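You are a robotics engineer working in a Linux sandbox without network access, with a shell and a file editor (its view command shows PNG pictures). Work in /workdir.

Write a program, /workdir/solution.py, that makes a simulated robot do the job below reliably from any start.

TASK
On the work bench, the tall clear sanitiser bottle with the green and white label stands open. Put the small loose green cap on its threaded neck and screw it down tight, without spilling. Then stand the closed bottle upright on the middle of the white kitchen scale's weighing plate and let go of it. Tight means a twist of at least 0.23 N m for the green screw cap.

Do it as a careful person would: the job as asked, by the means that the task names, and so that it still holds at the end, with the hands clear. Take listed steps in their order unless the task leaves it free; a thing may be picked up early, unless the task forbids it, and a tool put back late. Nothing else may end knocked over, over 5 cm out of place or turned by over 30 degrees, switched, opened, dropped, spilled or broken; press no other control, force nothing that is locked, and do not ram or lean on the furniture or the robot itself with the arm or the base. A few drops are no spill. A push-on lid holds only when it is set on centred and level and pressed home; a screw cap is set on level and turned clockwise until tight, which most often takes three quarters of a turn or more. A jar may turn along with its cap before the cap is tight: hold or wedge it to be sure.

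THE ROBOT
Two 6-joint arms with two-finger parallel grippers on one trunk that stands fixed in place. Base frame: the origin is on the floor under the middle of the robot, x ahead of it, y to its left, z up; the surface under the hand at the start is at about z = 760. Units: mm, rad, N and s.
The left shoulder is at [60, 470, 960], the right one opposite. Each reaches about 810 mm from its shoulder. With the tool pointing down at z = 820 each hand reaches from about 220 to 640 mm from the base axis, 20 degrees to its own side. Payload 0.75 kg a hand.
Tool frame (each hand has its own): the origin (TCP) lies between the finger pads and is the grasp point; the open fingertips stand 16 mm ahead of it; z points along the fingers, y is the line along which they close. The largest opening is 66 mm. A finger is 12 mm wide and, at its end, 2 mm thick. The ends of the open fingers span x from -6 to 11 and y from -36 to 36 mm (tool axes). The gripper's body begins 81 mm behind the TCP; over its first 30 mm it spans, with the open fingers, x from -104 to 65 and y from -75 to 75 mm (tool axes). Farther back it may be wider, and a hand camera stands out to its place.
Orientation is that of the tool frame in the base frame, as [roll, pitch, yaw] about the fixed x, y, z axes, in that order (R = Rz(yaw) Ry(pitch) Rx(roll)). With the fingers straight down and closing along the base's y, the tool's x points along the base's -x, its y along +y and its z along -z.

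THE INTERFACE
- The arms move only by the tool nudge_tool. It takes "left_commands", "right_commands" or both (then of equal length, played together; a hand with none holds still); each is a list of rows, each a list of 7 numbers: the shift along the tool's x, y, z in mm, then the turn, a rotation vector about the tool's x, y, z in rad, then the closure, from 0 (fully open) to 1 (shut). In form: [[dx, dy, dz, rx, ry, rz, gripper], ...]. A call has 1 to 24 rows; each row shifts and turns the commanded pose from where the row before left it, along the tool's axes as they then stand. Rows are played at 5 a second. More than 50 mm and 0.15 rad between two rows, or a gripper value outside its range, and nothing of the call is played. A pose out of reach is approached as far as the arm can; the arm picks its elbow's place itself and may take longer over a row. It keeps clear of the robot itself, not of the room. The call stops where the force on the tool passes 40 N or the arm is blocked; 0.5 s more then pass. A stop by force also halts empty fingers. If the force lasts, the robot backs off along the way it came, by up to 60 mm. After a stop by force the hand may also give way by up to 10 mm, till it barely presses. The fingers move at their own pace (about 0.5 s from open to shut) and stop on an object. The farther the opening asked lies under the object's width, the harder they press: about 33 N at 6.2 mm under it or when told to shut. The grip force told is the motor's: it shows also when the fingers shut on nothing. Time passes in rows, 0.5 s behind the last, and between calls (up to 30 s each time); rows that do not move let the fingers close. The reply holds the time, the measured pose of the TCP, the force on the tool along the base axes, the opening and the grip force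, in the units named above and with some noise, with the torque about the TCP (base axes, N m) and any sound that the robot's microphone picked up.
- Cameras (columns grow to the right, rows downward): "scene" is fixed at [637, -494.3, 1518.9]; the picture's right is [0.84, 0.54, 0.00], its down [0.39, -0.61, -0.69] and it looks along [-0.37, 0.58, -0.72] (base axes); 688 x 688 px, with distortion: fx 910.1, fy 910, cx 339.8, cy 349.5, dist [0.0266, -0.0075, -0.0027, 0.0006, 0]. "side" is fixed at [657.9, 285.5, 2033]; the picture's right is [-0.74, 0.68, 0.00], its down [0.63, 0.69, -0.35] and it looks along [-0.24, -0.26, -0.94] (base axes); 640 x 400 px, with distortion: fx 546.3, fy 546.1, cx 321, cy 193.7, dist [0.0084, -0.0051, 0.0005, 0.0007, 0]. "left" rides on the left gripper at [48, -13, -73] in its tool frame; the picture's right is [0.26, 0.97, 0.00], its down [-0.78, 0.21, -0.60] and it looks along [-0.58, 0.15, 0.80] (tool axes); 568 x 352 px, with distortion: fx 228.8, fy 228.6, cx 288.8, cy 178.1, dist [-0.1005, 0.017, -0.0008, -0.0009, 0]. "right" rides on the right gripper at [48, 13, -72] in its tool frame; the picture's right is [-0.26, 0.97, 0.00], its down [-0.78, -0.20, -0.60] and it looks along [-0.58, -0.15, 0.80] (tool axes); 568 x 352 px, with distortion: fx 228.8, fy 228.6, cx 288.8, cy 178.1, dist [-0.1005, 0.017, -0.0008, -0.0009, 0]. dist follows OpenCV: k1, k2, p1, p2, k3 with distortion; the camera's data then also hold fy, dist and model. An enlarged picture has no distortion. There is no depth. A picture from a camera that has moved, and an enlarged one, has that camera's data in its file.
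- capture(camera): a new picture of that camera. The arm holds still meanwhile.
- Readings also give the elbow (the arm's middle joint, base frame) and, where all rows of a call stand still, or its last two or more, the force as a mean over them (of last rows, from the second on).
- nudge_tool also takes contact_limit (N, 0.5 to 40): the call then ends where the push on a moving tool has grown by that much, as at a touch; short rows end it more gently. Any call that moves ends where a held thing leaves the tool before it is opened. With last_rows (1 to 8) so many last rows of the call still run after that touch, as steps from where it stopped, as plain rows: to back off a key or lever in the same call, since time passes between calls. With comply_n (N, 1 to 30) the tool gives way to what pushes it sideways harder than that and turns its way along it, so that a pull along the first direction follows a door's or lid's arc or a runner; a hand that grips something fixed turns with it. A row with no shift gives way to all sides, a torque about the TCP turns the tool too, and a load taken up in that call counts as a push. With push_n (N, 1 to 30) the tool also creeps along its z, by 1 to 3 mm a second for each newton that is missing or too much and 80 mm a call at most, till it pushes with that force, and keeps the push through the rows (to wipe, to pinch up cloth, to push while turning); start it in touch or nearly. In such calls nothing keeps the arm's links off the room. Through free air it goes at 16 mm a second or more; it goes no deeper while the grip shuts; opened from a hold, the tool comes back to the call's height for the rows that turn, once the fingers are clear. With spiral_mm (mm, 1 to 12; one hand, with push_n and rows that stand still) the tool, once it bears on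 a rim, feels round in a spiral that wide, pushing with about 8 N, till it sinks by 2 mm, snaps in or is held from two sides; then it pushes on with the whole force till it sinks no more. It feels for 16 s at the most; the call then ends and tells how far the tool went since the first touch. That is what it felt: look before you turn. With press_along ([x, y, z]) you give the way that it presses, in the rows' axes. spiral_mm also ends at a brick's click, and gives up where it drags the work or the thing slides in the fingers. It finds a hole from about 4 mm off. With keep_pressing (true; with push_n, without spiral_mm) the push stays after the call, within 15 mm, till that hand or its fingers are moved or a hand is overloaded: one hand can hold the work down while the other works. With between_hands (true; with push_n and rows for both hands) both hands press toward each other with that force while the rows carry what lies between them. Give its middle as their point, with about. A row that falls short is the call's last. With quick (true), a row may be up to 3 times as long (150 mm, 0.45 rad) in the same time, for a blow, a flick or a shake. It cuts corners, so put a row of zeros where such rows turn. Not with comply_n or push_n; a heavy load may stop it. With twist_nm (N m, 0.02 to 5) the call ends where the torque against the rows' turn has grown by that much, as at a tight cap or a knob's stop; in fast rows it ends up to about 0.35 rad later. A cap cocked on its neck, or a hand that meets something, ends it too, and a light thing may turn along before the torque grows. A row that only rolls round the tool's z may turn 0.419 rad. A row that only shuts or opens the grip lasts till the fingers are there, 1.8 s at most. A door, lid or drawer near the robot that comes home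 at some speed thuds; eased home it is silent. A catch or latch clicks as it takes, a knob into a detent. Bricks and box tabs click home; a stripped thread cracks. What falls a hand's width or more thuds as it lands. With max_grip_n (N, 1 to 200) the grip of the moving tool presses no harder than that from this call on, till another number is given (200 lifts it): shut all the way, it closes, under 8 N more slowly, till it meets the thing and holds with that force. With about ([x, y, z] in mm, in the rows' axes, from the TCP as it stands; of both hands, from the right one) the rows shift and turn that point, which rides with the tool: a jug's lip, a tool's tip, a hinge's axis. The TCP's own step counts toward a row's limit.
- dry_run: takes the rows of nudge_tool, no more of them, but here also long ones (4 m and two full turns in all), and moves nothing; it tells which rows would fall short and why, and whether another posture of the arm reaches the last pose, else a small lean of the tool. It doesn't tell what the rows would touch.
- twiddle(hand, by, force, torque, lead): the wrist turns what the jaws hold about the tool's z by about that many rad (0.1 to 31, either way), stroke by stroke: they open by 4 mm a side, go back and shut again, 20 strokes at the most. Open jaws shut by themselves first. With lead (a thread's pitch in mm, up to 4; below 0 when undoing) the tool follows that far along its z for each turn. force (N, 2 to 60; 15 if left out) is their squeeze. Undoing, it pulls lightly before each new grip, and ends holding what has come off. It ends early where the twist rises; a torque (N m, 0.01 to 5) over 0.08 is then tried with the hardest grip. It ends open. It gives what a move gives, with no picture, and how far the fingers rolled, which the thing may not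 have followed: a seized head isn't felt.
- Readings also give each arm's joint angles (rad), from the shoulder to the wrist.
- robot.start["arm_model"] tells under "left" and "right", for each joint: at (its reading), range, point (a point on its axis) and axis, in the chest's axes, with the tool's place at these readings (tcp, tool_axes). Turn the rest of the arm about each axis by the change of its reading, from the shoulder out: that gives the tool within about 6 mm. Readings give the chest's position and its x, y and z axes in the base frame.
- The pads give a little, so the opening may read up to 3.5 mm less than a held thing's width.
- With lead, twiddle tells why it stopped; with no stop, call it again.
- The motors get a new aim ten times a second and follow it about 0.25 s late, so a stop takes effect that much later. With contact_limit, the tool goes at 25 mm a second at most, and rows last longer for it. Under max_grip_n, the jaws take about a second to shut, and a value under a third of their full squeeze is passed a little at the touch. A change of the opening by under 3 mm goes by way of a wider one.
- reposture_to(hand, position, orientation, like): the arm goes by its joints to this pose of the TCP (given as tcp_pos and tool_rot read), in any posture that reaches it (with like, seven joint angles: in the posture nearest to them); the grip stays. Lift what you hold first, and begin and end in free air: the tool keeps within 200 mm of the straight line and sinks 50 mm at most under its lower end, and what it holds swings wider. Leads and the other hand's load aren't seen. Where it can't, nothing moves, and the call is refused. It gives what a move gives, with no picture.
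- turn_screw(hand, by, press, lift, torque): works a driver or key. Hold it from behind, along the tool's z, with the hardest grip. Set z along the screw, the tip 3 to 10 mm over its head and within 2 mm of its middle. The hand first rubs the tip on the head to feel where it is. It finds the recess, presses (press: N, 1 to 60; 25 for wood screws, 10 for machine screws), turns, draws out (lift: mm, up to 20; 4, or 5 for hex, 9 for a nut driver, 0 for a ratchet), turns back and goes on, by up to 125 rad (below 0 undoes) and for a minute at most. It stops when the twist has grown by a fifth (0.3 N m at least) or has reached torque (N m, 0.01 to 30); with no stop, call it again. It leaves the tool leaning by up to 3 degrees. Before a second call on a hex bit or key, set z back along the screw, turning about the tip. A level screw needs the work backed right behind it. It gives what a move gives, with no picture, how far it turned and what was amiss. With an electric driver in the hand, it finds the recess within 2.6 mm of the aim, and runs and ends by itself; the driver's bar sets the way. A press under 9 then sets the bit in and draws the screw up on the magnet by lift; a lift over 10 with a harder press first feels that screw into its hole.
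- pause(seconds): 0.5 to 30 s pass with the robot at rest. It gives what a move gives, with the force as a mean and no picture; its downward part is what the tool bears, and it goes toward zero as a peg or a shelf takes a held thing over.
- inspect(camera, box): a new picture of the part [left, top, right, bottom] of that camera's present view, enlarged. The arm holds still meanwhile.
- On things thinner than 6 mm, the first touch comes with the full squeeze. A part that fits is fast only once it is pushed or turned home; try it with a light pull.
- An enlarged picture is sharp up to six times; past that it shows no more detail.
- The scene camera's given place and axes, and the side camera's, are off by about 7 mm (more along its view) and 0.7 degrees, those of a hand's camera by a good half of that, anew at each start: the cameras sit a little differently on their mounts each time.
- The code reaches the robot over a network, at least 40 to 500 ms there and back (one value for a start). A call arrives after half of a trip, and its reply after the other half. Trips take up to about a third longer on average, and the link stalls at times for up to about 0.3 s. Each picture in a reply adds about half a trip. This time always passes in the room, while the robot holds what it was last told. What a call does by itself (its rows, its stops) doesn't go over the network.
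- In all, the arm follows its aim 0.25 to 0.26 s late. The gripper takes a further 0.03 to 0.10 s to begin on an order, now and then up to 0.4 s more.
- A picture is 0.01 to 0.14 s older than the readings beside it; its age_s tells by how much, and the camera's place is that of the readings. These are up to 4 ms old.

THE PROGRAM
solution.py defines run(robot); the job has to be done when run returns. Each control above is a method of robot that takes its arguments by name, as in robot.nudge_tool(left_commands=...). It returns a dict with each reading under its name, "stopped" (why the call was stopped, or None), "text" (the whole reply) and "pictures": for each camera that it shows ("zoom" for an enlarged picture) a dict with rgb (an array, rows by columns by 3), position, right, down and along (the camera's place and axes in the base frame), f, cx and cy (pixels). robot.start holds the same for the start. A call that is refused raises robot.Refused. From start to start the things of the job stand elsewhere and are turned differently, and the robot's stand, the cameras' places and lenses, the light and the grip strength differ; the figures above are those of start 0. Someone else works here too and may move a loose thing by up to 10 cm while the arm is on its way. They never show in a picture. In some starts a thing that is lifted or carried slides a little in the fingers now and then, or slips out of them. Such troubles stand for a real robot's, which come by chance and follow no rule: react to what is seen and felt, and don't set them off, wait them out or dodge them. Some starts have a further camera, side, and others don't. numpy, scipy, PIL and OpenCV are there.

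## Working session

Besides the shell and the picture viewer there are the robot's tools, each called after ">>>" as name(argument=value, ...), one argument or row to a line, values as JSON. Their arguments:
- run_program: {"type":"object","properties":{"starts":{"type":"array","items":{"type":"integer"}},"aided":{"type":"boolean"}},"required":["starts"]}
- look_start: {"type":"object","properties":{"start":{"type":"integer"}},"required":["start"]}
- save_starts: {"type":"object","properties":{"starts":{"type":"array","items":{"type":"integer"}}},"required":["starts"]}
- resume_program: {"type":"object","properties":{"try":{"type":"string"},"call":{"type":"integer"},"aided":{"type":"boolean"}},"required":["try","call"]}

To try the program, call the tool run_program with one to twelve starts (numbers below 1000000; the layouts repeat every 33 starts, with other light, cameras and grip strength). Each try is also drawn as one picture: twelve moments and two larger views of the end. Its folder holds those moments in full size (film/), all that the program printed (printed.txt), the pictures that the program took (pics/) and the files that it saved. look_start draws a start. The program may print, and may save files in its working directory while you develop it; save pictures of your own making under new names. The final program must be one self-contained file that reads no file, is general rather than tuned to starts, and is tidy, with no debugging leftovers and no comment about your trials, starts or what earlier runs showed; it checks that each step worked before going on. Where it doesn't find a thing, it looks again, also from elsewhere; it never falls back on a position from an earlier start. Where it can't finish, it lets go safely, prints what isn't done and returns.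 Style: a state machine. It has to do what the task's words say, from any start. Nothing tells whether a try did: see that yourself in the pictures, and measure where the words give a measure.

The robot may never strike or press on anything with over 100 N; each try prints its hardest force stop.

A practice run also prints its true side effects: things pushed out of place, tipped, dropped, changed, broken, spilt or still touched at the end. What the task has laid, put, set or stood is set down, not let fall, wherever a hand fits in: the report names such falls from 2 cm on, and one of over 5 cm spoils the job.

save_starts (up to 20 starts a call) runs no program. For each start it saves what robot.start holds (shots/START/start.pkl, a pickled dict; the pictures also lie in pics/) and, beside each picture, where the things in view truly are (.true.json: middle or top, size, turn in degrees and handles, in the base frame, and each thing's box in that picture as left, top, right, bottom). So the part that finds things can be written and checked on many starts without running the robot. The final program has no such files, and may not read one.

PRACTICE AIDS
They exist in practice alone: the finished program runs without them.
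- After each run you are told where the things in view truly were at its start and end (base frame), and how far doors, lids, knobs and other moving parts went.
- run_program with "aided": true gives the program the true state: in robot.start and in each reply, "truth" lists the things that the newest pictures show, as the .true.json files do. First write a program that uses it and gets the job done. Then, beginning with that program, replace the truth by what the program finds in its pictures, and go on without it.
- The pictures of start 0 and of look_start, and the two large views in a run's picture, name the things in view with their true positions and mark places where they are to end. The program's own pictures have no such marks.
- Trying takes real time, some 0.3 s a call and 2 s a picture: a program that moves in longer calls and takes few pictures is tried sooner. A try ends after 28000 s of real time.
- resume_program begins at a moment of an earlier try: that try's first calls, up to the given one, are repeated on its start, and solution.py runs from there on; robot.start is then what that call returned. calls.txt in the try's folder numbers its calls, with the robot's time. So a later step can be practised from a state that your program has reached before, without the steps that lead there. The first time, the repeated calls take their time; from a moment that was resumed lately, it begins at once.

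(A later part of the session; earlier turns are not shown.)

```bash
cd /workdir && ls && cat src/e_job.py
```

```text
cal005.pkl
fing.pkl
kin.py
lib.py
mk.sh
n2.sh
nt.sh
o1.txt
o2.txt
ortho0.py
pics
pnp0.py
runs
scalesets.pkl
shots
showlog.py
showrec.py
solution.py
src
start0
t_cal.py
t_carve.py
t_closed.py
t_col.py
t_find.py
t_fing.py
t_fing2.py
t_fit.py
t_fit2.py
t_free.py
t_fric.py
t_fric2.py
t_fric3.py
t_ortho.py
t_prof.py
t_reg.py
t_scale.py
t_scale2.py
t_shake.py
tools_truth.py
v


# ---------------------------------------------------------------- room to work

GRIPPER_LOW, GRIPPER_HIGH = np.array([-104.0, -75.0]), np.array([70.0, 75.0])
LEFT_HAND_DISCS = [(0.0, 38.0), (60.0, 60.0), (120.0, 80.0), (200.0, 80.0)]
RIGHT_REACH = 505.0
PICK_YAWS = np.arange(-1.8, 3.1, 0.15)
ENOUGH_ROOM = 20.0


def box_gap(points, low, high):
    """Distance of flat points from a box; below zero inside."""
    beyond = np.maximum(low - points, points - high)
    return np.linalg.norm(beyond.clip(0), axis=-1) + beyond.max(-1).clip(max=0)


def scale_gap(points, scale):
    return box_gap(placed(points, inverse(scale))[..., :2], -SCALE_HALF, SCALE_HALF)


def flat_distance(points, place):
    return np.linalg.norm((points - place)[..., :2], axis=-1)


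def gripper_gaps(cap, points):
    """For each yaw of the right hand at the cap, the distance of points from its body."""
    return np.array([box_gap(((points - cap) @ from_above(yaw))[..., :2], GRIPPER_LOW, GRIPPER_HIGH)
                     for yaw in PICK_YAWS])


def room_beside_bottle(cap, bottles):
    """For each yaw, the right hand's room at the cap beside a bottle that the left hand holds."""
    backward = -from_the_left(0.0)[:, 2]
    return np.min([gripper_gaps(cap, bottles + back * backward) - radius for back, radius in LEFT_HAND_DISCS], 0)


# ---------------------------------------------------------------- the job

BENCH_MIDDLE = np.array([420.0, -50.0, BENCH_Z])
LOOKOUTS = np.array([[[330, -290, 1060], [380, 120, 1040]],
                     [[290, -120, 1080], [470, 270, 1060]],
                     [[430, -360, 1070], [300, 40, 1070]]], float)
LOOKOUT_PITCH, NECK_PITCH, SHOULDER_PITCH = 0.6, np.radians(10), np.radians(5)
NECK_GRIP, SHOULDER_GRIP, CAP_GRIP = 170.0, 143.0, 20.5
NECK_WIDTH, SHOULDER_WIDTH, CAP_WIDTH = 22.5, 60.5, 29.5
BOTTLE_SHOWS, BOTTLE_PLAIN, CAP_SHOWS, SCALE_SHOWS = 0.24, 0.35, 0.5, 0.35
TRAVEL_Z = BENCH_Z + 240.0
STROKE = (0.8, -1.75)
TWIST_AIM, TWIST_ENOUGH, CAP_STIFFNESS = 0.36, 0.28, 1.3
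MOST_VISITS = 7


def tilt(pose):
    return np.degrees(np.arccos(min(pose[0][2, 2], 1.0)))


class Job:
    """The state machine. Each state does one step, checks it and returns the next state."""

    def __init__(self, robot):
        self.rig = Rig(robot)
        self.left, self.right = self.rig.left, self.rig.right
        self.bottle = self.cap = self.scale = None
        self.bottle_in_hand = self.cap_in_hand = None
        self.capped = self.tight = self.weighed = False
        self.visits = Counter()

    def run(self):
        state = self.get_ready
        while state:
            self.visits[state] += 1
            if self.visits[state] > MOST_VISITS or self.visits[self.start_over] > 3:  #DEV
                state = self.give_up  #DEV
            if self.visits[state] > MOST_VISITS:
                state = self.give_up
            note('==', state.__name__)  #DEV
            try:
                state = state()
            except (Trouble, self.rig.robot.Refused) as trouble:
                print(f"{state.__name__}: {trouble}")
                note('!!!!', trouble)  #DEV
                state = self.start_over

    # ---- seeing

    def bottle_views(self):
        middle = placed(95 * UP, self.bottle)
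        return [*self.left.look_at(middle, 110), self.rig.watch_at(middle, 115)]

    def find_bottle(self, views, place, half, needed=BOTTLE_PLAIN):
        """Look for the standing bottle round a place; returns whether it shows. Closed, it may be on the scale."""
        found, clarity = None, 0.0
        if self.tight:
            needed = CAP_SHOWS
            for level in (0.0, SCALE_HEIGHT):
                foot, shows = find_near(views, closed_bottle_edges, np.r_[place[:2], BENCH_Z + level], half)
                if shows > clarity and (scale_gap(foot, self.scale) < 0) == (level > 0):
                    found, clarity = foot, shows
        else:
            found, clarity = find_near(views, open_bottle_edges, np.r_[place[:2], BENCH_Z], half)
        note('  bottle', found, clarity, half)  #DEV
        if clarity > needed:
            self.bottle = standing(found)
        return clarity > needed

    def follow_bottle(self):
        """Look at the standing bottle again; returns how far it is from where it was."""
        before = self.bottle[1]
        views = self.bottle_views()
        keep('follow', views, self.bottle)  #DEV
        if not (self.find_bottle(views, before, 18) or self.find_bottle([views[0], self.rig.watch()], before, 130)
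                or self.find_bottle(views, before, 6, BOTTLE_SHOWS)):
            raise Trouble("the bottle is not where it was")
        return flat_distance(self.bottle[1], before)

    def check_held_bottle(self):
        """Feel that the bottle is still in the hand and, if it is closed, see how far it has slid."""
        view = self.left.look()
        self.bottle = compose(self.left.pose, self.bottle_in_hand)
        keep('held bottle', [view], self.bottle)  #DEV
        if not self.holds_neck():
            raise Trouble("the bottle is not in the hand")
        if self.tight:
            self.bottle, clarity = find_loose([view], closed_bottle_edges, standing(self.bottle[1]), 8.0, 0.0)
            note('  held bottle', self.bottle[1], clarity, 'was', compose(self.left.pose, self.bottle_in_hand)[1], self.left.opening)  #DEV
            if clarity > 0.3:
                self.bottle_in_hand = compose(inverse(self.left.pose), self.bottle)

    def holds_neck(self):
        return self.left.holds(CAP_WIDTH if self.capped else NECK_WIDTH)

    def follow_cap(self):
        """Look at the loose cap again; returns how far it is from where it was."""
        views = self.right.look_at(self.cap + 8 * UP, 45)
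        found, clarity = find_near(views, cap_edges, self.cap, 18)
        note('  cap', found, clarity)  #DEV
        if clarity < CAP_SHOWS:
            found, clarity = find_near([views[0], self.rig.watch()], cap_edges, self.cap, 130)
            note('  cap wide', found, clarity)  #DEV
        if clarity < CAP_SHOWS:
            raise Trouble("the cap is not where it was")
        before, self.cap = self.cap, found
        return flat_distance(found, before)

    def measure_held_cap(self):
        middle = placed(self.cap_in_hand[1] * [1, 1, 0.5], self.right.pose)
        views = self.right.look_at(middle, 30)
        cap = standing(placed(self.cap_in_hand[1], self.right.pose))
        keep('held cap', views + [self.rig.watch_at(middle, 40)], cap, self.right.pose)  #DEV
        cap, clarity = find_loose(views[-1:], cap_edges, cap, 6.0, 0.0)
        note('  held cap', compose(inverse(self.right.pose), cap)[1], cap[1], deg(cap[0]), clarity, self.right.opening)  #DEV
        if clarity < CAP_SHOWS or not self.right.holds(CAP_WIDTH):
            raise Trouble("the cap is not in the hand")
        self.cap_in_hand = compose(inverse(self.right.pose), cap)

    def measure_cap_on_neck(self, views):
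        """The cap's pose on the bottle, and the height of its rim over the bottle's foot."""
        keep('on neck', views, self.bottle)  #DEV
        cap, clarity = find_loose(views, cap_edges, compose(self.bottle, standing((CAP_SEAT + 6) * UP)), 9.0, 0.04)
        note('  cap on neck', cap[1], deg(cap[0]), clarity, placed(cap[1], inverse(self.bottle)))  #DEV
        if clarity < 0.3:
            raise Trouble("the cap does not show on the neck")
        return cap, placed(cap[1], inverse(self.bottle))[2]

    def neck_views(self):
        return [self.left.look(), self.rig.watch_at(placed(NECK_GRIP * UP, self.bottle), 40)]

    def find_scale(self, views):
        """Look for the scale; returns whether it shows, and which way round."""
        pose, share, contrast = find_scale(views)
        note('  scale', placed(SCALE_PLATE, pose), deg(pose[0]), share, contrast)  #DEV
        if share < SCALE_SHOWS or (contrast < 0.5 and self.scale is None):
            return False
        if contrast < 1.5 and self.scale is not None and pose[0][:, 1] @ self.scale[0][:, 1] < 0:
            pose = compose(pose, standing(np.zeros(3), np.pi))
        self.scale = pose
        return True

    def follow_scale(self, views):
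        """Look at the scale again; returns how far it is from where it was."""
        before = self.scale[1]
        pose, share = fit_edges(views, scale_edges, self.scale, np.r_[0, 0, 0.05, 5, 5, 0], (6.0, 3.0))
        note('  scale again', placed(SCALE_PLATE, pose), deg(pose[0]), share)  #DEV
        if share > SCALE_SHOWS:
            self.scale = pose
        elif not self.find_scale(views):
            raise Trouble("the scale is not where it was")
        return flat_distance(self.scale[1], before)

    # ---- planning

    def clutter(self):
        """Points of the bench that things other than the job's stand on."""
        points = self.rig.bench.taken()
        return points[(flat_distance(points, self.bottle[1]) > BOTTLE_RADIUS + 20)
                      & (flat_distance(points, self.cap) > CAP_RADIUS + 20) & (scale_gap(points, self.scale) > 15)]

    def room_at_cap(self, bottles):
        """The right hand's room at the cap, by yaw and by place of the bottle."""
        among_clutter = gripper_gaps(self.cap, self.clutter()).min(1, initial=99.0)
        enough = min(ENOUGH_ROOM, among_clutter.max() - 5)
        return np.minimum(room_beside_bottle(self.cap, bottles), (among_clutter + ENOUGH_ROOM - enough)[:, None])

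    def work_spot(self):
        """The nearest place for the bottle where the right hand gets both to its neck and to the cap."""
        here = self.bottle[1]
        spots = np.vstack([here, COARSE_GRID[::2, ::2].reshape(-1, 3)])
        wants = [RIGHT_REACH - flat_distance(spots, self.right.shoulder),
                 cKDTree(self.clutter()).query(spots)[0] - BOTTLE_RADIUS - 25,
                 scale_gap(spots, self.scale) - BOTTLE_RADIUS - 15]
        if not self.capped:
            wants.append(self.room_at_cap(spots)[np.abs(PICK_YAWS) < 9].max(0) - ENOUGH_ROOM)
        lack = -np.min(wants, 0)
        if lack[0] < 0:
            return here
        return spots[np.argmin(flat_distance(spots, here) + 20 * (lack + 12).clip(0))]

    # ---- moves that several states share

    def beside(self, height, pitch, back=0.0):
        """Pose of the left hand with its pads on the bottle's axis at a height, or that far short of it."""
        axes = from_the_left(pitch)
        return self.bottle[1] + height * UP - axes @ [FINGER_MIDDLE, 0, 4 + back], axes

    @staticmethod
    def above(cap, yaw, lift=0.0):
        """Pose of the right hand with its fingertips round a level cap, or that far over it."""
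        axes = from_above(yaw)
        return cap + (CAP_GRIP + lift) * UP - axes @ [FINGER_MIDDLE - 1, 0, 0], axes

    def bring_bottle(self, foot, tolerance, step):
        axes = from_the_left(NECK_PITCH)
        self.left.settle(foot - axes @ self.bottle_in_hand[1], axes, tolerance, step)
        self.bottle = compose(self.left.pose, self.bottle_in_hand)

    def lift_bottle(self, z):
        self.left.grip(0)
        note('  gripped', self.left.opening, self.left.read('gripper_force'))  #DEV
        if not self.holds_neck():
            raise Trouble("the fingers missed the bottle")
        self.bottle_in_hand = compose(inverse(self.left.pose), self.bottle)
        self.bring_bottle(np.r_[self.bottle[1][:2], z], 3.0, 8.0)
        self.check_held_bottle()

    def set_bottle_down(self, foot):
        """Lower the bottle until it bears, then open the fingers."""
        axes = from_the_left(NECK_PITCH)
        aim = foot - axes @ self.bottle_in_hand[1]
        self.left.move(aim + 2 * UP, axes, 5.0)
        self.left.lower(aim, axes)
        self.bottle_in_hand, self.bottle = None, standing(foot)
        self.left.grip(FULL_OPENING)
        note('   open', self.left.pose[1] - aim)  #DEV

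    def put_cap_back(self):
        self.right.rise_to(TRAVEL_Z)
        place, axes = self.cap_taken_from
        self.right.move(np.r_[place[:2], TRAVEL_Z], axes)
        place = np.r_[place[:2], BENCH_Z + max(self.cap_in_hand[1][2], FINGER_TIP)]
        self.right.settle(place + 12 * UP, axes, 4.0)
        self.right.lower(place, axes)

    def draw_right_back(self):
        if self.right.closure == 1:
            if self.right.holds(CAP_WIDTH) and self.cap_in_hand and not self.capped:
                self.put_cap_back()
            self.right.grip(45.0)
        self.cap_in_hand = None
        self.right.rise_to(TRAVEL_Z + 10)
        self.right.grip(FULL_OPENING)

    def draw_left_back(self):
        if self.bottle_in_hand and self.holds_neck():
            foot = compose(self.left.pose, self.bottle_in_hand)[1]
            gap = scale_gap(foot, self.scale)
            if abs(gap) < BOTTLE_RADIUS and self.tight:
                foot = placed(SCALE_PLATE, self.scale)
                self.bring_bottle(foot + 12 * UP, 4.0, 10.0)
            self.set_bottle_down(np.r_[foot[:2], BENCH_Z + SCALE_HEIGHT * (scale_gap(foot, self.scale) < 0)])
        self.bottle_in_hand = None
        self.left.grip(FULL_OPENING)
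        if self.left.pose[1][2] < TRAVEL_Z:
            self.left.rise_to(BENCH_Z + NECK_GRIP)
            self.left.shift(-80 * self.left.pose[0][:, 2], step=15.0)
            self.left.rise_to(TRAVEL_Z + 30)

    # ---- the states

    def get_ready(self):
        """Draw the bench map from the first pictures and turn the left hand sideways."""
        self.draw_map([hand.look(self.rig.reading["pictures"][hand.side]) for hand in (self.right, self.left)])
        self.right.move(LOOKOUTS[0, 0], from_above(0.0))
        self.left.move(LOOKOUTS[0, 1] + [20, 30, 20], from_the_left(np.pi / 2))
        return self.survey

    def draw_map(self, views):
        views = [view for view in views if view.located]
        if len(self.rig.bench.views) < 5:
            self.rig.bench.adjust(views)
            for view in views:
                getattr(self, view.camera).learn(view)
            self.rig.bench.mark_bare(self.rig.scene)
        return views

    def survey(self):
        """Find the bottle, the cap and the scale; each visit looks from other places."""
        right_place, left_place = LOOKOUTS[(self.visits[self.survey] - 1) % len(LOOKOUTS)]
        self.right.settle(right_place, from_above(0.0), 30.0)
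        self.left.settle(left_place, from_the_left(LOOKOUT_PITCH), 30.0)
        views = self.draw_map([self.right.look(), self.left.look()]) + [self.rig.watch()]
        if not self.find_scale(views + (self.rig.bench.views[:3] if self.scale is None else [])):
            raise Trouble("the scale does not show")
        if not self.find_bottle(views, placed(SCALE_PLATE, self.scale) * 0.5 + BENCH_MIDDLE * 0.5 if self.tight else BENCH_MIDDLE, 210):
            raise Trouble("the bottle does not show")
        if not self.capped:
            self.cap, clarity = find_near(views, cap_edges, BENCH_MIDDLE - [0, 90, 0], 270)
            note('  cap', self.cap, clarity)  #DEV
            if clarity < CAP_SHOWS:
                raise Trouble("the cap does not show")
        return self.reach_bottle

    def reach_bottle(self):
        """Bring the open left fingers round the bottle's neck, looking on the way."""
        near = self.left.miss(*self.beside(NECK_GRIP, NECK_PITCH)) < 45
        for back, tolerance, step in ((130.0, 6.0, 25.0), (45.0, 3.0, 20.0), (0.0, 1.5, 12.0))[2 * near:]:
            self.left.settle(*self.beside(NECK_GRIP, NECK_PITCH, back), tolerance, step)
            if self.follow_bottle() > 12:
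                if back < 100:
                    self.left.shift((back - 100) * self.left.pose[0][:, 2], step=15.0)
                return self.reach_bottle
        self.left.settle(*self.beside(NECK_GRIP, NECK_PITCH), 2.0, 8.0)
        return self.carry_bottle if self.tight else self.shift_bottle

    def shift_bottle(self):
        """Stand the bottle where both hands can work on it."""
        spot, start = self.work_spot(), self.bottle[1]
        note('  spot', spot)  #DEV
        if flat_distance(spot, start) > 1:
            way = np.linspace(start, spot, 30)
            in_the_way = min(flat_distance(way, self.cap).min() - CAP_RADIUS, scale_gap(way, self.scale).min())
            lift = 12.0 + SCALE_HEIGHT * (in_the_way < BOTTLE_RADIUS + 8)
            self.lift_bottle(BENCH_Z + lift)
            self.bring_bottle(spot + lift * UP, 4.0, 15.0)
            self.check_held_bottle()
            self.set_bottle_down(spot)
            if self.follow_bottle() > 20:
                raise Trouble("the bottle does not stand where it was set")
        return self.hold_bottle

    def hold_bottle(self):
        """Clamp the bottle at its shoulder, the widest part that the fingers span."""
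        self.left.settle(*self.beside(SHOULDER_GRIP + 14, SHOULDER_PITCH), 2.0, 8.0)
        self.left.settle(*self.beside(SHOULDER_GRIP, SHOULDER_PITCH), 2.0, 6.0, 3)
        self.left.grip(0)
        self.bottle, clarity = measure(self.bottle_views(), open_bottle_edges, self.bottle, LEANING)
        note('  hold', self.left.opening, self.left.pose[1], self.bottle[1], deg(self.bottle[0]), clarity)  #DEV
        if not self.left.holds(SHOULDER_WIDTH) or clarity < BOTTLE_SHOWS or tilt(self.bottle) > 4:
            raise Trouble("the bottle is not held upright")
        return self.screw_cap if self.capped else self.pick_cap

    def pick_cap(self):
        """Take the cap from above, with the hand turned to where it has room."""
        self.right.rise_to(TRAVEL_Z - 15)
        room = self.room_at_cap(self.bottle[1][None])[:, 0]
        best = np.argmax(np.minimum(room, ENOUGH_ROOM + 8) - 4 * np.abs(PICK_YAWS))
        yaw = PICK_YAWS[best]
        note('  yaw', yaw, room[best], room[::2].round().astype(int))  #DEV
        if room[best] < ENOUGH_ROOM / 2:
            raise Trouble("the bottle stands too near the cap")
        for lift, tolerance, step in ((205.0, 12.0, 25.0), (90.0, 5.0, 25.0), (22.0, 2.5, 20.0), (0.0, 1.5, 8.0)):
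            self.right.settle(*self.above(self.cap, yaw, lift), tolerance, step)
            if self.follow_cap() > 12:
                return self.pick_cap
        self.right.settle(*self.above(self.cap, yaw), 2.0, 8.0)
        self.cap_taken_from = self.above(self.cap, yaw)
        self.right.grip(0)
        self.cap_in_hand = compose(inverse(self.right.pose), standing(self.cap))
        if not self.right.holds(CAP_WIDTH):
            raise Trouble("the fingers missed the cap")
        self.right.shift(25 * UP, step=12.0)
        self.measure_held_cap()
        return self.set_cap_on

    def set_cap_on(self):
        """Bring the cap level over the neck and feel it down onto the thread."""
        def over_neck(lift):
            axes = from_above(0.0)
            return placed((NECK_TOP + lift) * UP, self.bottle) - axes @ self.cap_in_hand[1], axes

        def sunk():
            self.measure_held_cap()
            note('  sunk to', placed(self.cap_in_hand[1], self.right.pose)[2] - BENCH_Z)  #DEV
            return placed(self.cap_in_hand[1], self.right.pose)[2] < BENCH_Z + NECK_TOP - 3

        self.right.rise_to(TRAVEL_Z)
        self.right.settle(*over_neck(45.0), 4.0)
        self.measure_held_cap()
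        self.bottle, clarity = measure(self.bottle_views(), open_bottle_edges, self.bottle, LEANING)
        note('  neck', placed(NECK_TOP * UP, self.bottle), deg(self.bottle[0]), clarity)  #DEV
        if clarity < BOTTLE_SHOWS:
            raise Trouble("the bottle does not show under the cap")
        self.right.settle(*over_neck(14.0), 3.0, 12.0)
        self.right.look()
        self.right.lower(*over_neck(-10.0))
        if not sunk():
            self.right.play([np.zeros(6)] * 10, push_n=6, spiral_mm=3)
            note('  spiral', self.rig.reading.get('the right tool went since the first touch'))  #DEV
            if not sunk():
                return self.set_cap_on
        self.capped = True
        return self.screw_cap

    def regrip_cap(self):
        """Open, turn the hand back and take the cap on the neck again, centred and level."""
        if self.right.closure == 1:
            self.right.grip(46.0)
            back = STROKE[0] - self.right_yaw()
            self.right.play([[0, 0, 0, 0, 0, -back / 8]] * 8)
        else:
            self.right.settle(*self.above(placed(CAP_SEAT * UP, self.bottle), STROKE[0], 55.0), 4.0)
        cap, _ = self.measure_cap_on_neck([self.right.look(), *self.neck_views()])
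        self.right.settle(*self.above(cap[1], STROKE[0]), 1.8, 10.0, 3)
        self.right.grip(0)
        note('  regrip', self.right.opening, self.right.pose[1] - cap[1])  #DEV
        if not self.right.holds(CAP_WIDTH):
            raise Trouble("the fingers missed the cap on the neck")

    def right_yaw(self):
        away = -self.right.pose[0][:, 0]
        return np.arctan2(away[1], away[0])

    def screw_cap(self):
        """Turn the cap clockwise, stroke by stroke, until the twist shows that it is tight."""
        free, twist, turned, strained, firm = [], 0.0, 0.0, 0.0, 0
        while turned < 6 * np.pi and strained < 1.2:
            if not turned or self.right_yaw() < STROKE[1] + 0.1:
                self.regrip_cap()
            step = float(np.clip((TWIST_AIM - twist) / CAP_STIFFNESS, 0.05, 0.28))
            self.right.play([[0, 0, 0, 0, 0, step]], about=[FINGER_MIDDLE - 1, 0, 0])
            reading = self.right.read("wrist_torque")[2]
            friction = np.clip(np.median(free), 0.0, 0.15) if len(free) > 2 else 0.1
            if reading - friction > TWIST_ENOUGH:
                self.right.play([np.zeros(6)] * 3)
                reading = (reading + self.right.read("wrist_torque")[2]) / 2
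            twist, turned = reading - friction, turned + step
            note('  turn', np.degrees(turned).round(), reading, twist, self.right.read('wrist_force'), self.right.opening, self.left.opening)  #DEV
            if twist < 0.12:
                free.append(reading)
            strained += step * (twist > TWIST_ENOUGH)
            firm = firm + 1 if twist > TWIST_AIM - 0.04 else 0
            if (firm >= 2 and twist > TWIST_AIM) or firm >= 3 or strained > 0.5:
                return self.check_cap
        raise Trouble("the cap does not get tight")

    def check_cap(self):
        """Take the right hand away and see that the cap sits level and right down."""
        self.draw_right_back()
        self.right.move(LOOKOUTS[0, 0], from_above(0.0))
        self.bottle, _ = measure(self.bottle_views(), body_edges, self.bottle, LEANING)
        cap, height = self.measure_cap_on_neck(self.neck_views())
        if height > CAP_SEAT + 5 or tilt(compose(inverse(self.bottle), cap)) > 8:
            return self.give_up
        self.tight = True
        self.left.grip(FULL_OPENING)
        return self.reach_bottle

    def carry_bottle(self):
        """Carry the closed bottle by its cap to the middle of the weighing plate and set it down."""
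        self.follow_scale([self.rig.watch()])
        self.lift_bottle(BENCH_Z + SCALE_HEIGHT + 17)
        for _ in range(3):
            self.bring_bottle(placed(SCALE_PLATE + 17 * UP, self.scale), 3.0, 15.0)
            self.check_held_bottle()
            if self.follow_scale([self.rig.watch(), self.left.look()]) < 12:
                break
        self.set_bottle_down(placed(SCALE_PLATE, self.scale))
        return self.check_place

    def check_place(self):
        """Draw the hand back and see that the bottle stands on the middle of the plate."""
        self.left.settle(*self.beside(NECK_GRIP + 5, NECK_PITCH, 120.0), 15.0, 12.0)
        self.follow_scale([self.rig.watch(), self.left.look()])
        self.follow_bottle()
        off = flat_distance(self.bottle[1], placed(SCALE_PLATE, self.scale))
        note('  off', off)  #DEV
        if off > 10:
            return self.reach_bottle
        print(f"Done: the closed bottle stands {off:.0f} mm from the middle of the weighing plate.")
        return None

    def start_over(self):
        """Set down whatever is held and draw both hands back, to look at the bench anew."""
        self.draw_right_back()
        self.draw_left_back()
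        return self.survey

    def give_up(self):
        """Let go safely and tell what is left."""
        for draw_back in (self.draw_right_back, self.draw_left_back):
            try:
                draw_back()
            except (Trouble, self.rig.robot.Refused) as trouble:
                print(f"give_up: {trouble}")
        steps = [("the cap is not on the bottle", self.capped), ("the cap is not tight", self.tight),
                 ("the bottle is not on the middle of the scale", False)]
        print("Not done: " + "; ".join(text for text, done in steps if not done) + ".")
        return None


def run(robot):
    return dev_run(robot, lambda robot: Job(robot).run())  #DEV
    Job(robot).run()
```

```bash
cd /workdir && cat src/d_hands.py && cat mk.sh && cat src/dev.py
```

```text
# ---------------------------------------------------------------- the hands

MOUNT_ERROR = np.r_[np.radians([0.5] * 3), [3.5] * 3]
JOINTS = [0, 1, 3, 4, 5, 6]
JOINT_PLAY = np.array([0.002, 0.015, 0.007, 0.003, 0.004, 0.002])
FULL_OPENING = 66.0
FINGER_MIDDLE, FINGER_TIP = 3.0, 16.0


def from_above(yaw):
    """Tool axes with the fingers straight down; at yaw 0 the camera is on the robot's side."""
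    return rotation(yaw * UP) @ np.diag([-1.0, 1.0, -1.0])


def from_the_left(pitch):
    """Tool axes with the fingers toward the robot's right, dipped by pitch, and the camera on top."""
    return rotation(np.radians(-85) * UP) @ rotation([0, pitch, 0]) @ np.array([[0.0, 0, 1], [0, -1, 0], [1, 0, 0]])


class Trouble(Exception):
    """A step did not work."""


class Hand:
    """One arm. Its readings are off, so it keeps track of their error with its camera and the bench map."""

    def __init__(self, rig, side):
        self.rig, self.side = rig, side
        self.model = rig.reading["arm_model"][side]
        self.closure = 0.0
        self.slack = np.zeros(6)
        self.error = (np.eye(3), np.zeros(3))
        self.told_mount = compose(inverse(self.read_pose()), View(rig.reading["pictures"][side], side).told)
        self.mount = self.told_mount
        self.calibrated = False
        self.shoulder = np.array(self.model["point"][1]) + rig.reading["chest position"]

    def read(self, name):
        return self.rig.reading[f"{self.side}_{name}"]

    def read_pose(self):
        return Rotation.from_euler("xyz", self.read("tool_rot")).as_matrix(), np.array(self.read("tcp_pos"))

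    def corrected(self, pose):
        return self.error[0] @ pose[0], pose[1] + self.error[1]

    @property
    def pose(self):
        return self.corrected(self.read_pose())

    @property
    def opening(self):
        return self.read("gripper_width")

    @property
    def angles(self):
        return np.array(self.read("joint angles"))[JOINTS]

    def jacobian(self, angles):
        """Shift and turn of the tool, in base axes, for a small turn of each joint."""
        chain, axes, points = standing(np.zeros(3)), [], []
        for joint, angle in zip(JOINTS, angles):
            axis, point = unit(np.array(self.model["axis"][joint])), np.array(self.model["point"][joint])
            axes.append(chain[0] @ axis)
            points.append(placed(point, chain))
            turn = rotation(axis * (angle - self.model["at"][joint]))
            chain = compose(chain, (turn, point - turn @ point))
        return np.c_[np.cross(axes, placed(np.array(self.model["tcp"]), chain) - points), axes].T

    def play(self, rows, **options):
        """Play rows of shift and turn. A stop is a trouble, except as the end of feeling in a spiral."""
        rows = [[*map(float, row), self.closure] for row in rows]
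        for first in range(0, len(rows), 24):
            self.rig.reading = self.rig.robot.nudge_tool(**{f"{self.side}_commands": rows[first:first + 24]}, **options)
            if self.rig.reading["stopped"]:
                self.slack = np.zeros(6)
                if "spiral_mm" not in options:
                    raise Trouble(self.rig.reading["stopped"])

    def shift(self, way, turn=np.zeros(3), step=25.0):
        """Shift the hand along a line and turn it (base axes), taking up the play of each joint that reverses."""
        count = int(max(1, np.ceil(np.linalg.norm(way) / step), np.ceil(np.linalg.norm(turn) / 0.1)))
        stride = np.r_[way, turn @ self.error[0]] / count
        angles, slack, rows = self.angles, self.slack, []
        axes = rotation(self.jacobian(angles)[3:] @ slack) @ self.read_pose()[0]
        for _ in range(count):
            jacobian = self.jacobian(angles)
            change = np.linalg.lstsq(jacobian, stride, rcond=None)[0].clip(-0.4, 0.4)
            taken_up = np.where(np.abs(change) * count > 0.0015, np.sign(change) * JOINT_PLAY, slack)
            twist = stride + jacobian @ (taken_up - slack)
            parts = int(max(np.linalg.norm(twist[:3]) / 48, np.linalg.norm(twist[3:]) / 0.145)) + 1
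            for _ in range(parts):
                rows.append(np.r_[twist[:3] @ axes, twist[3:] @ axes] / parts)
                axes = rotation(twist[3:] / parts) @ axes
            angles, slack = angles + change, taken_up
        self.play(rows)
        behind = (angles - self.angles).clip(-0.01, 0.01) if count <= 3 else 0.0
        self.slack = np.clip(slack + behind, -JOINT_PLAY, JOINT_PLAY)

    def move(self, place, axes, step=25.0):
        here = self.pose
        self.shift(place - here[1], rotation_vector(axes @ here[0].T), step)

    def rise_to(self, z):
        if self.pose[1][2] < z - 10:
            self.shift((z - self.pose[1][2]) * UP, step=15.0)

    def miss(self, place, axes):
        """How far the hand is from a pose; a degree counts as much as 1.5 mm."""
        here = self.pose
        return max(np.linalg.norm(place - here[1]), 86 * np.linalg.norm(rotation_vector(axes @ here[0].T)))

    def settle(self, place, axes, tolerance, step=25.0, tries=4):
        """Move until the readings show the pose."""
        for _ in range(tries):
            if self.miss(place, axes) < tolerance:
                return
            self.move(place, axes, step)
            note('      ', self.side, self.pose[1] - place, np.linalg.norm(deg(self.pose[0] @ axes.T)))  #DEV
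        if self.miss(place, axes) > tolerance + 6:
            raise Trouble(f"the {self.side} hand does not get to its place")

    def lower(self, place, axes):
        """Go down toward a place in short steps until what is held bears; then take the pressure off."""
        top, stalls = self.pose[1][2], 0
        for count in range(14):
            before = self.pose[1][2]
            self.move(np.r_[place[:2], before - 3], axes)
            z = self.pose[1][2]
            note('   down', self.pose[1] - place)  #DEV
            stalls = stalls + 1 if before - z < 0.8 else 0
            if stalls >= (1 if z < place[2] + 1 else 2 if z < top - 2 else 4):
                break
        self.play([np.r_[3.0 * stalls * UP @ self.pose[0], 0, 0, 0]])

    def grip(self, opening):
        self.closure = float(np.clip(1 - opening / FULL_OPENING, 0, 1))
        self.play([np.zeros(6)])

    def holds(self, width):
        return self.closure == 1 and abs(self.opening - width) < 4.5

    def expect(self, view):
        """Give a picture of this hand's camera the pose that the known errors imply."""
        view.tool = compose(view.told, inverse(self.told_mount))
        view.pose = compose(self.corrected(view.tool), self.mount)
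        view.pivot, view.spread = view.tool[1], HAND_ERROR
        return view

    def learn(self, view):
        """Take the readings' error from a picture whose true pose is known."""
        true = compose(view.pose, inverse(self.mount))
        self.error = (true[0] @ view.tool[0].T, true[1] - view.tool[1])

    def look(self, picture=None):
        """A new picture (or the given one), located on the bench map if it can be."""
        view = View(picture or self.rig.robot.capture(camera=self.side)["pictures"][self.side], self.side)
        if not self.calibrated and self.closure == 0:
            self.calibrate(view)
        view.located = self.rig.bench.locate(self.expect(view), view.pivot, view.spread)
        if view.located:
            self.learn(view)
            self.rig.bench.mark_bare(view)
        note('    look', self.side, view.located, view.support, view.overlap, deg(self.error[0]), self.error[1])  #DEV
        return view

    def look_at(self, point, radius):
        """A new picture and, if that shows more, an enlarged one round a point."""
        view = self.look()
        zoom = self.rig.enlarge(view, point, radius)
        return [view, zoom] if zoom else [view]

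    def calibrate(self, view):
        """Find where the camera sits on the hand, from the open fingertips in its picture."""
        view.pose = self.told_mount
        line = np.arange(-12.5, 12.6, 1.25)
        shifts = np.array([(x, y, z) for x in line for y in line for z in line[::2]])
        scores = edge_scores([view], finger_edges, standing(np.zeros(3)), shifts, 1.0)
        start = standing(shifts[np.argmax(scores - 2e-4 * np.sum(shifts ** 2, 1))])
        tool, share = fit_edges([view], finger_edges, start, MOUNT_ERROR, (2.0, 1.2, 0.8))
        if share > 0.5:
            self.mount, self.calibrated = compose(inverse(tool), self.told_mount), True


class Rig:
    """The robot with its two hands, its cameras and the bench map that ties them together."""

    def __init__(self, robot):
        self.robot, self.reading = robot, robot.start
        self.left, self.right = Hand(self, "left"), Hand(self, "right")
        self.scene = View(robot.start["pictures"]["scene"], "scene")
        self.scene.pivot, self.scene.spread = self.scene.told[1], FIXED_CAMERA_ERROR
        self.bench = Bench(self.scene)

    def watch(self):
        """A new picture of the scene camera."""
        view = View(self.robot.capture(camera="scene")["pictures"]["scene"], "scene")
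        view.pose = self.scene.pose
        return view

    def watch_at(self, point, radius):
        return self.enlarge(self.scene, point, radius) or self.watch()

    def enlarge(self, view, point, radius):
        """An enlarged picture round a point, if one fits, from a camera that has not moved since the view."""
        size = np.array([view.width, view.height])
        half = max(radius * pixels_per_mm(view, point) / size.min(), 1 / 12) * size
        middle = view.project(point)
        if not view.inside(middle) or half[0] > 0.4 * size[0]:
            return None
        middle = np.clip(middle, half, size - half)
        box = [int(side) for side in np.r_[middle - half, middle + half]]
        zoom = View(self.robot.inspect(camera=view.camera, box=box)["pictures"]["zoom"], view.camera)
        zoom.pose = compose(compose(view.pose, inverse(view.told)), zoom.told)
        return zoom
#!/bin/bash
cd /workdir; cat src/a_geom.py src/b_bench.py src/c_things.py src/d_hands.py src/dev.py "$@" > solution.py; python3 -c "import ast;ast.parse(open('solution.py').read())"


# ---- DEV
import pickle, os, time, traceback
np.set_printoptions(precision=1, suppress=True, linewidth=220)
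class Recorder:
    def __init__(s, robot, replay=None, upto=0):
        s._robot = robot; s.calls = []; s.Refused = robot.Refused; s.start = robot.start; s.old = []
        if replay:
            d = pickle.load(open(replay, 'rb')); s.start = d['start']; s.old = d['calls'][:upto]
        s.t0 = time.process_time(); s.t = 0
    def __getattr__(s, name):
        def call(**kw):
            k = len(s.calls)
            if k < len(s.old):
                assert s.old[k][0] == name, (k, name, s.old[k][0])
                s.calls.append(s.old[k]); r = s.old[k][2]
            else:
                try: r = getattr(s._robot, name)(**kw)
                except s.Refused as e: r = str(e)
                s.calls.append((name, kw, r))
            if isinstance(r, str): raise s.Refused(r)
            s.t = r.get('t', s.t)
            if r.get('stopped'): note('   STOP', name, r['stopped'])
            return r
        return call
    def dump(s): pickle.dump({'start': s.start, 'calls': s.calls}, open('rec.pkl', 'wb'))
REC = None; NOTES = []
def note(*a):
    a = [round(float(x), 2) if isinstance(x, (float, np.floating)) else x for x in a]
    if a[0] in ('==', '  held bottle', '  held cap', '  cap on neck', '  hold', '  neck') and true_thing('sanitiser refill bottle'):
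        a += ['| T', *[list((true_thing(n) or {}).values()) for n in ('sanitiser refill bottle', 'green screw cap')]]
    NOTES.append(f'[{len(REC.calls)} {REC.t:.0f}s] ' + ' '.join(map(str, a)))
def deg(R): return np.degrees(rotation_vector(R))
def true_thing(name):
    for _, _, r in REC.calls[::-1] + [(0, 0, REC.start)]:
        for t in (r.get('truth') or []) if isinstance(r, dict) else []:
            if t['name'] == name: return {k: t[k] for k in t if k in ('centre', 'yaw', 'tilt', 'foot_top_z', 'now')}
def dev_run(robot, body, replay=None, upto=0):
    global REC
    REC = Recorder(robot, replay, upto); NOTES.clear(); KEPT.clear()
    try: body(REC)
    except Exception: NOTES.append(traceback.format_exc()); print(NOTES[-1][-600:])
    finally:
        REC.dump(); pickle.dump(KEPT, open('keep.pkl', 'wb')); open('notes.txt', 'w').write('\n'.join(NOTES) + '\n')
KEPT = []
def keep(tag, views, *more):
    import copy
    vs = [copy.copy(v) for v in views]
    for v in vs: v.cache = {}
    KEPT.append((tag, len(REC.calls), [v.__dict__ for v in vs], more, true_thing('sanitiser refill bottle'), true_thing('green screw cap')))
```

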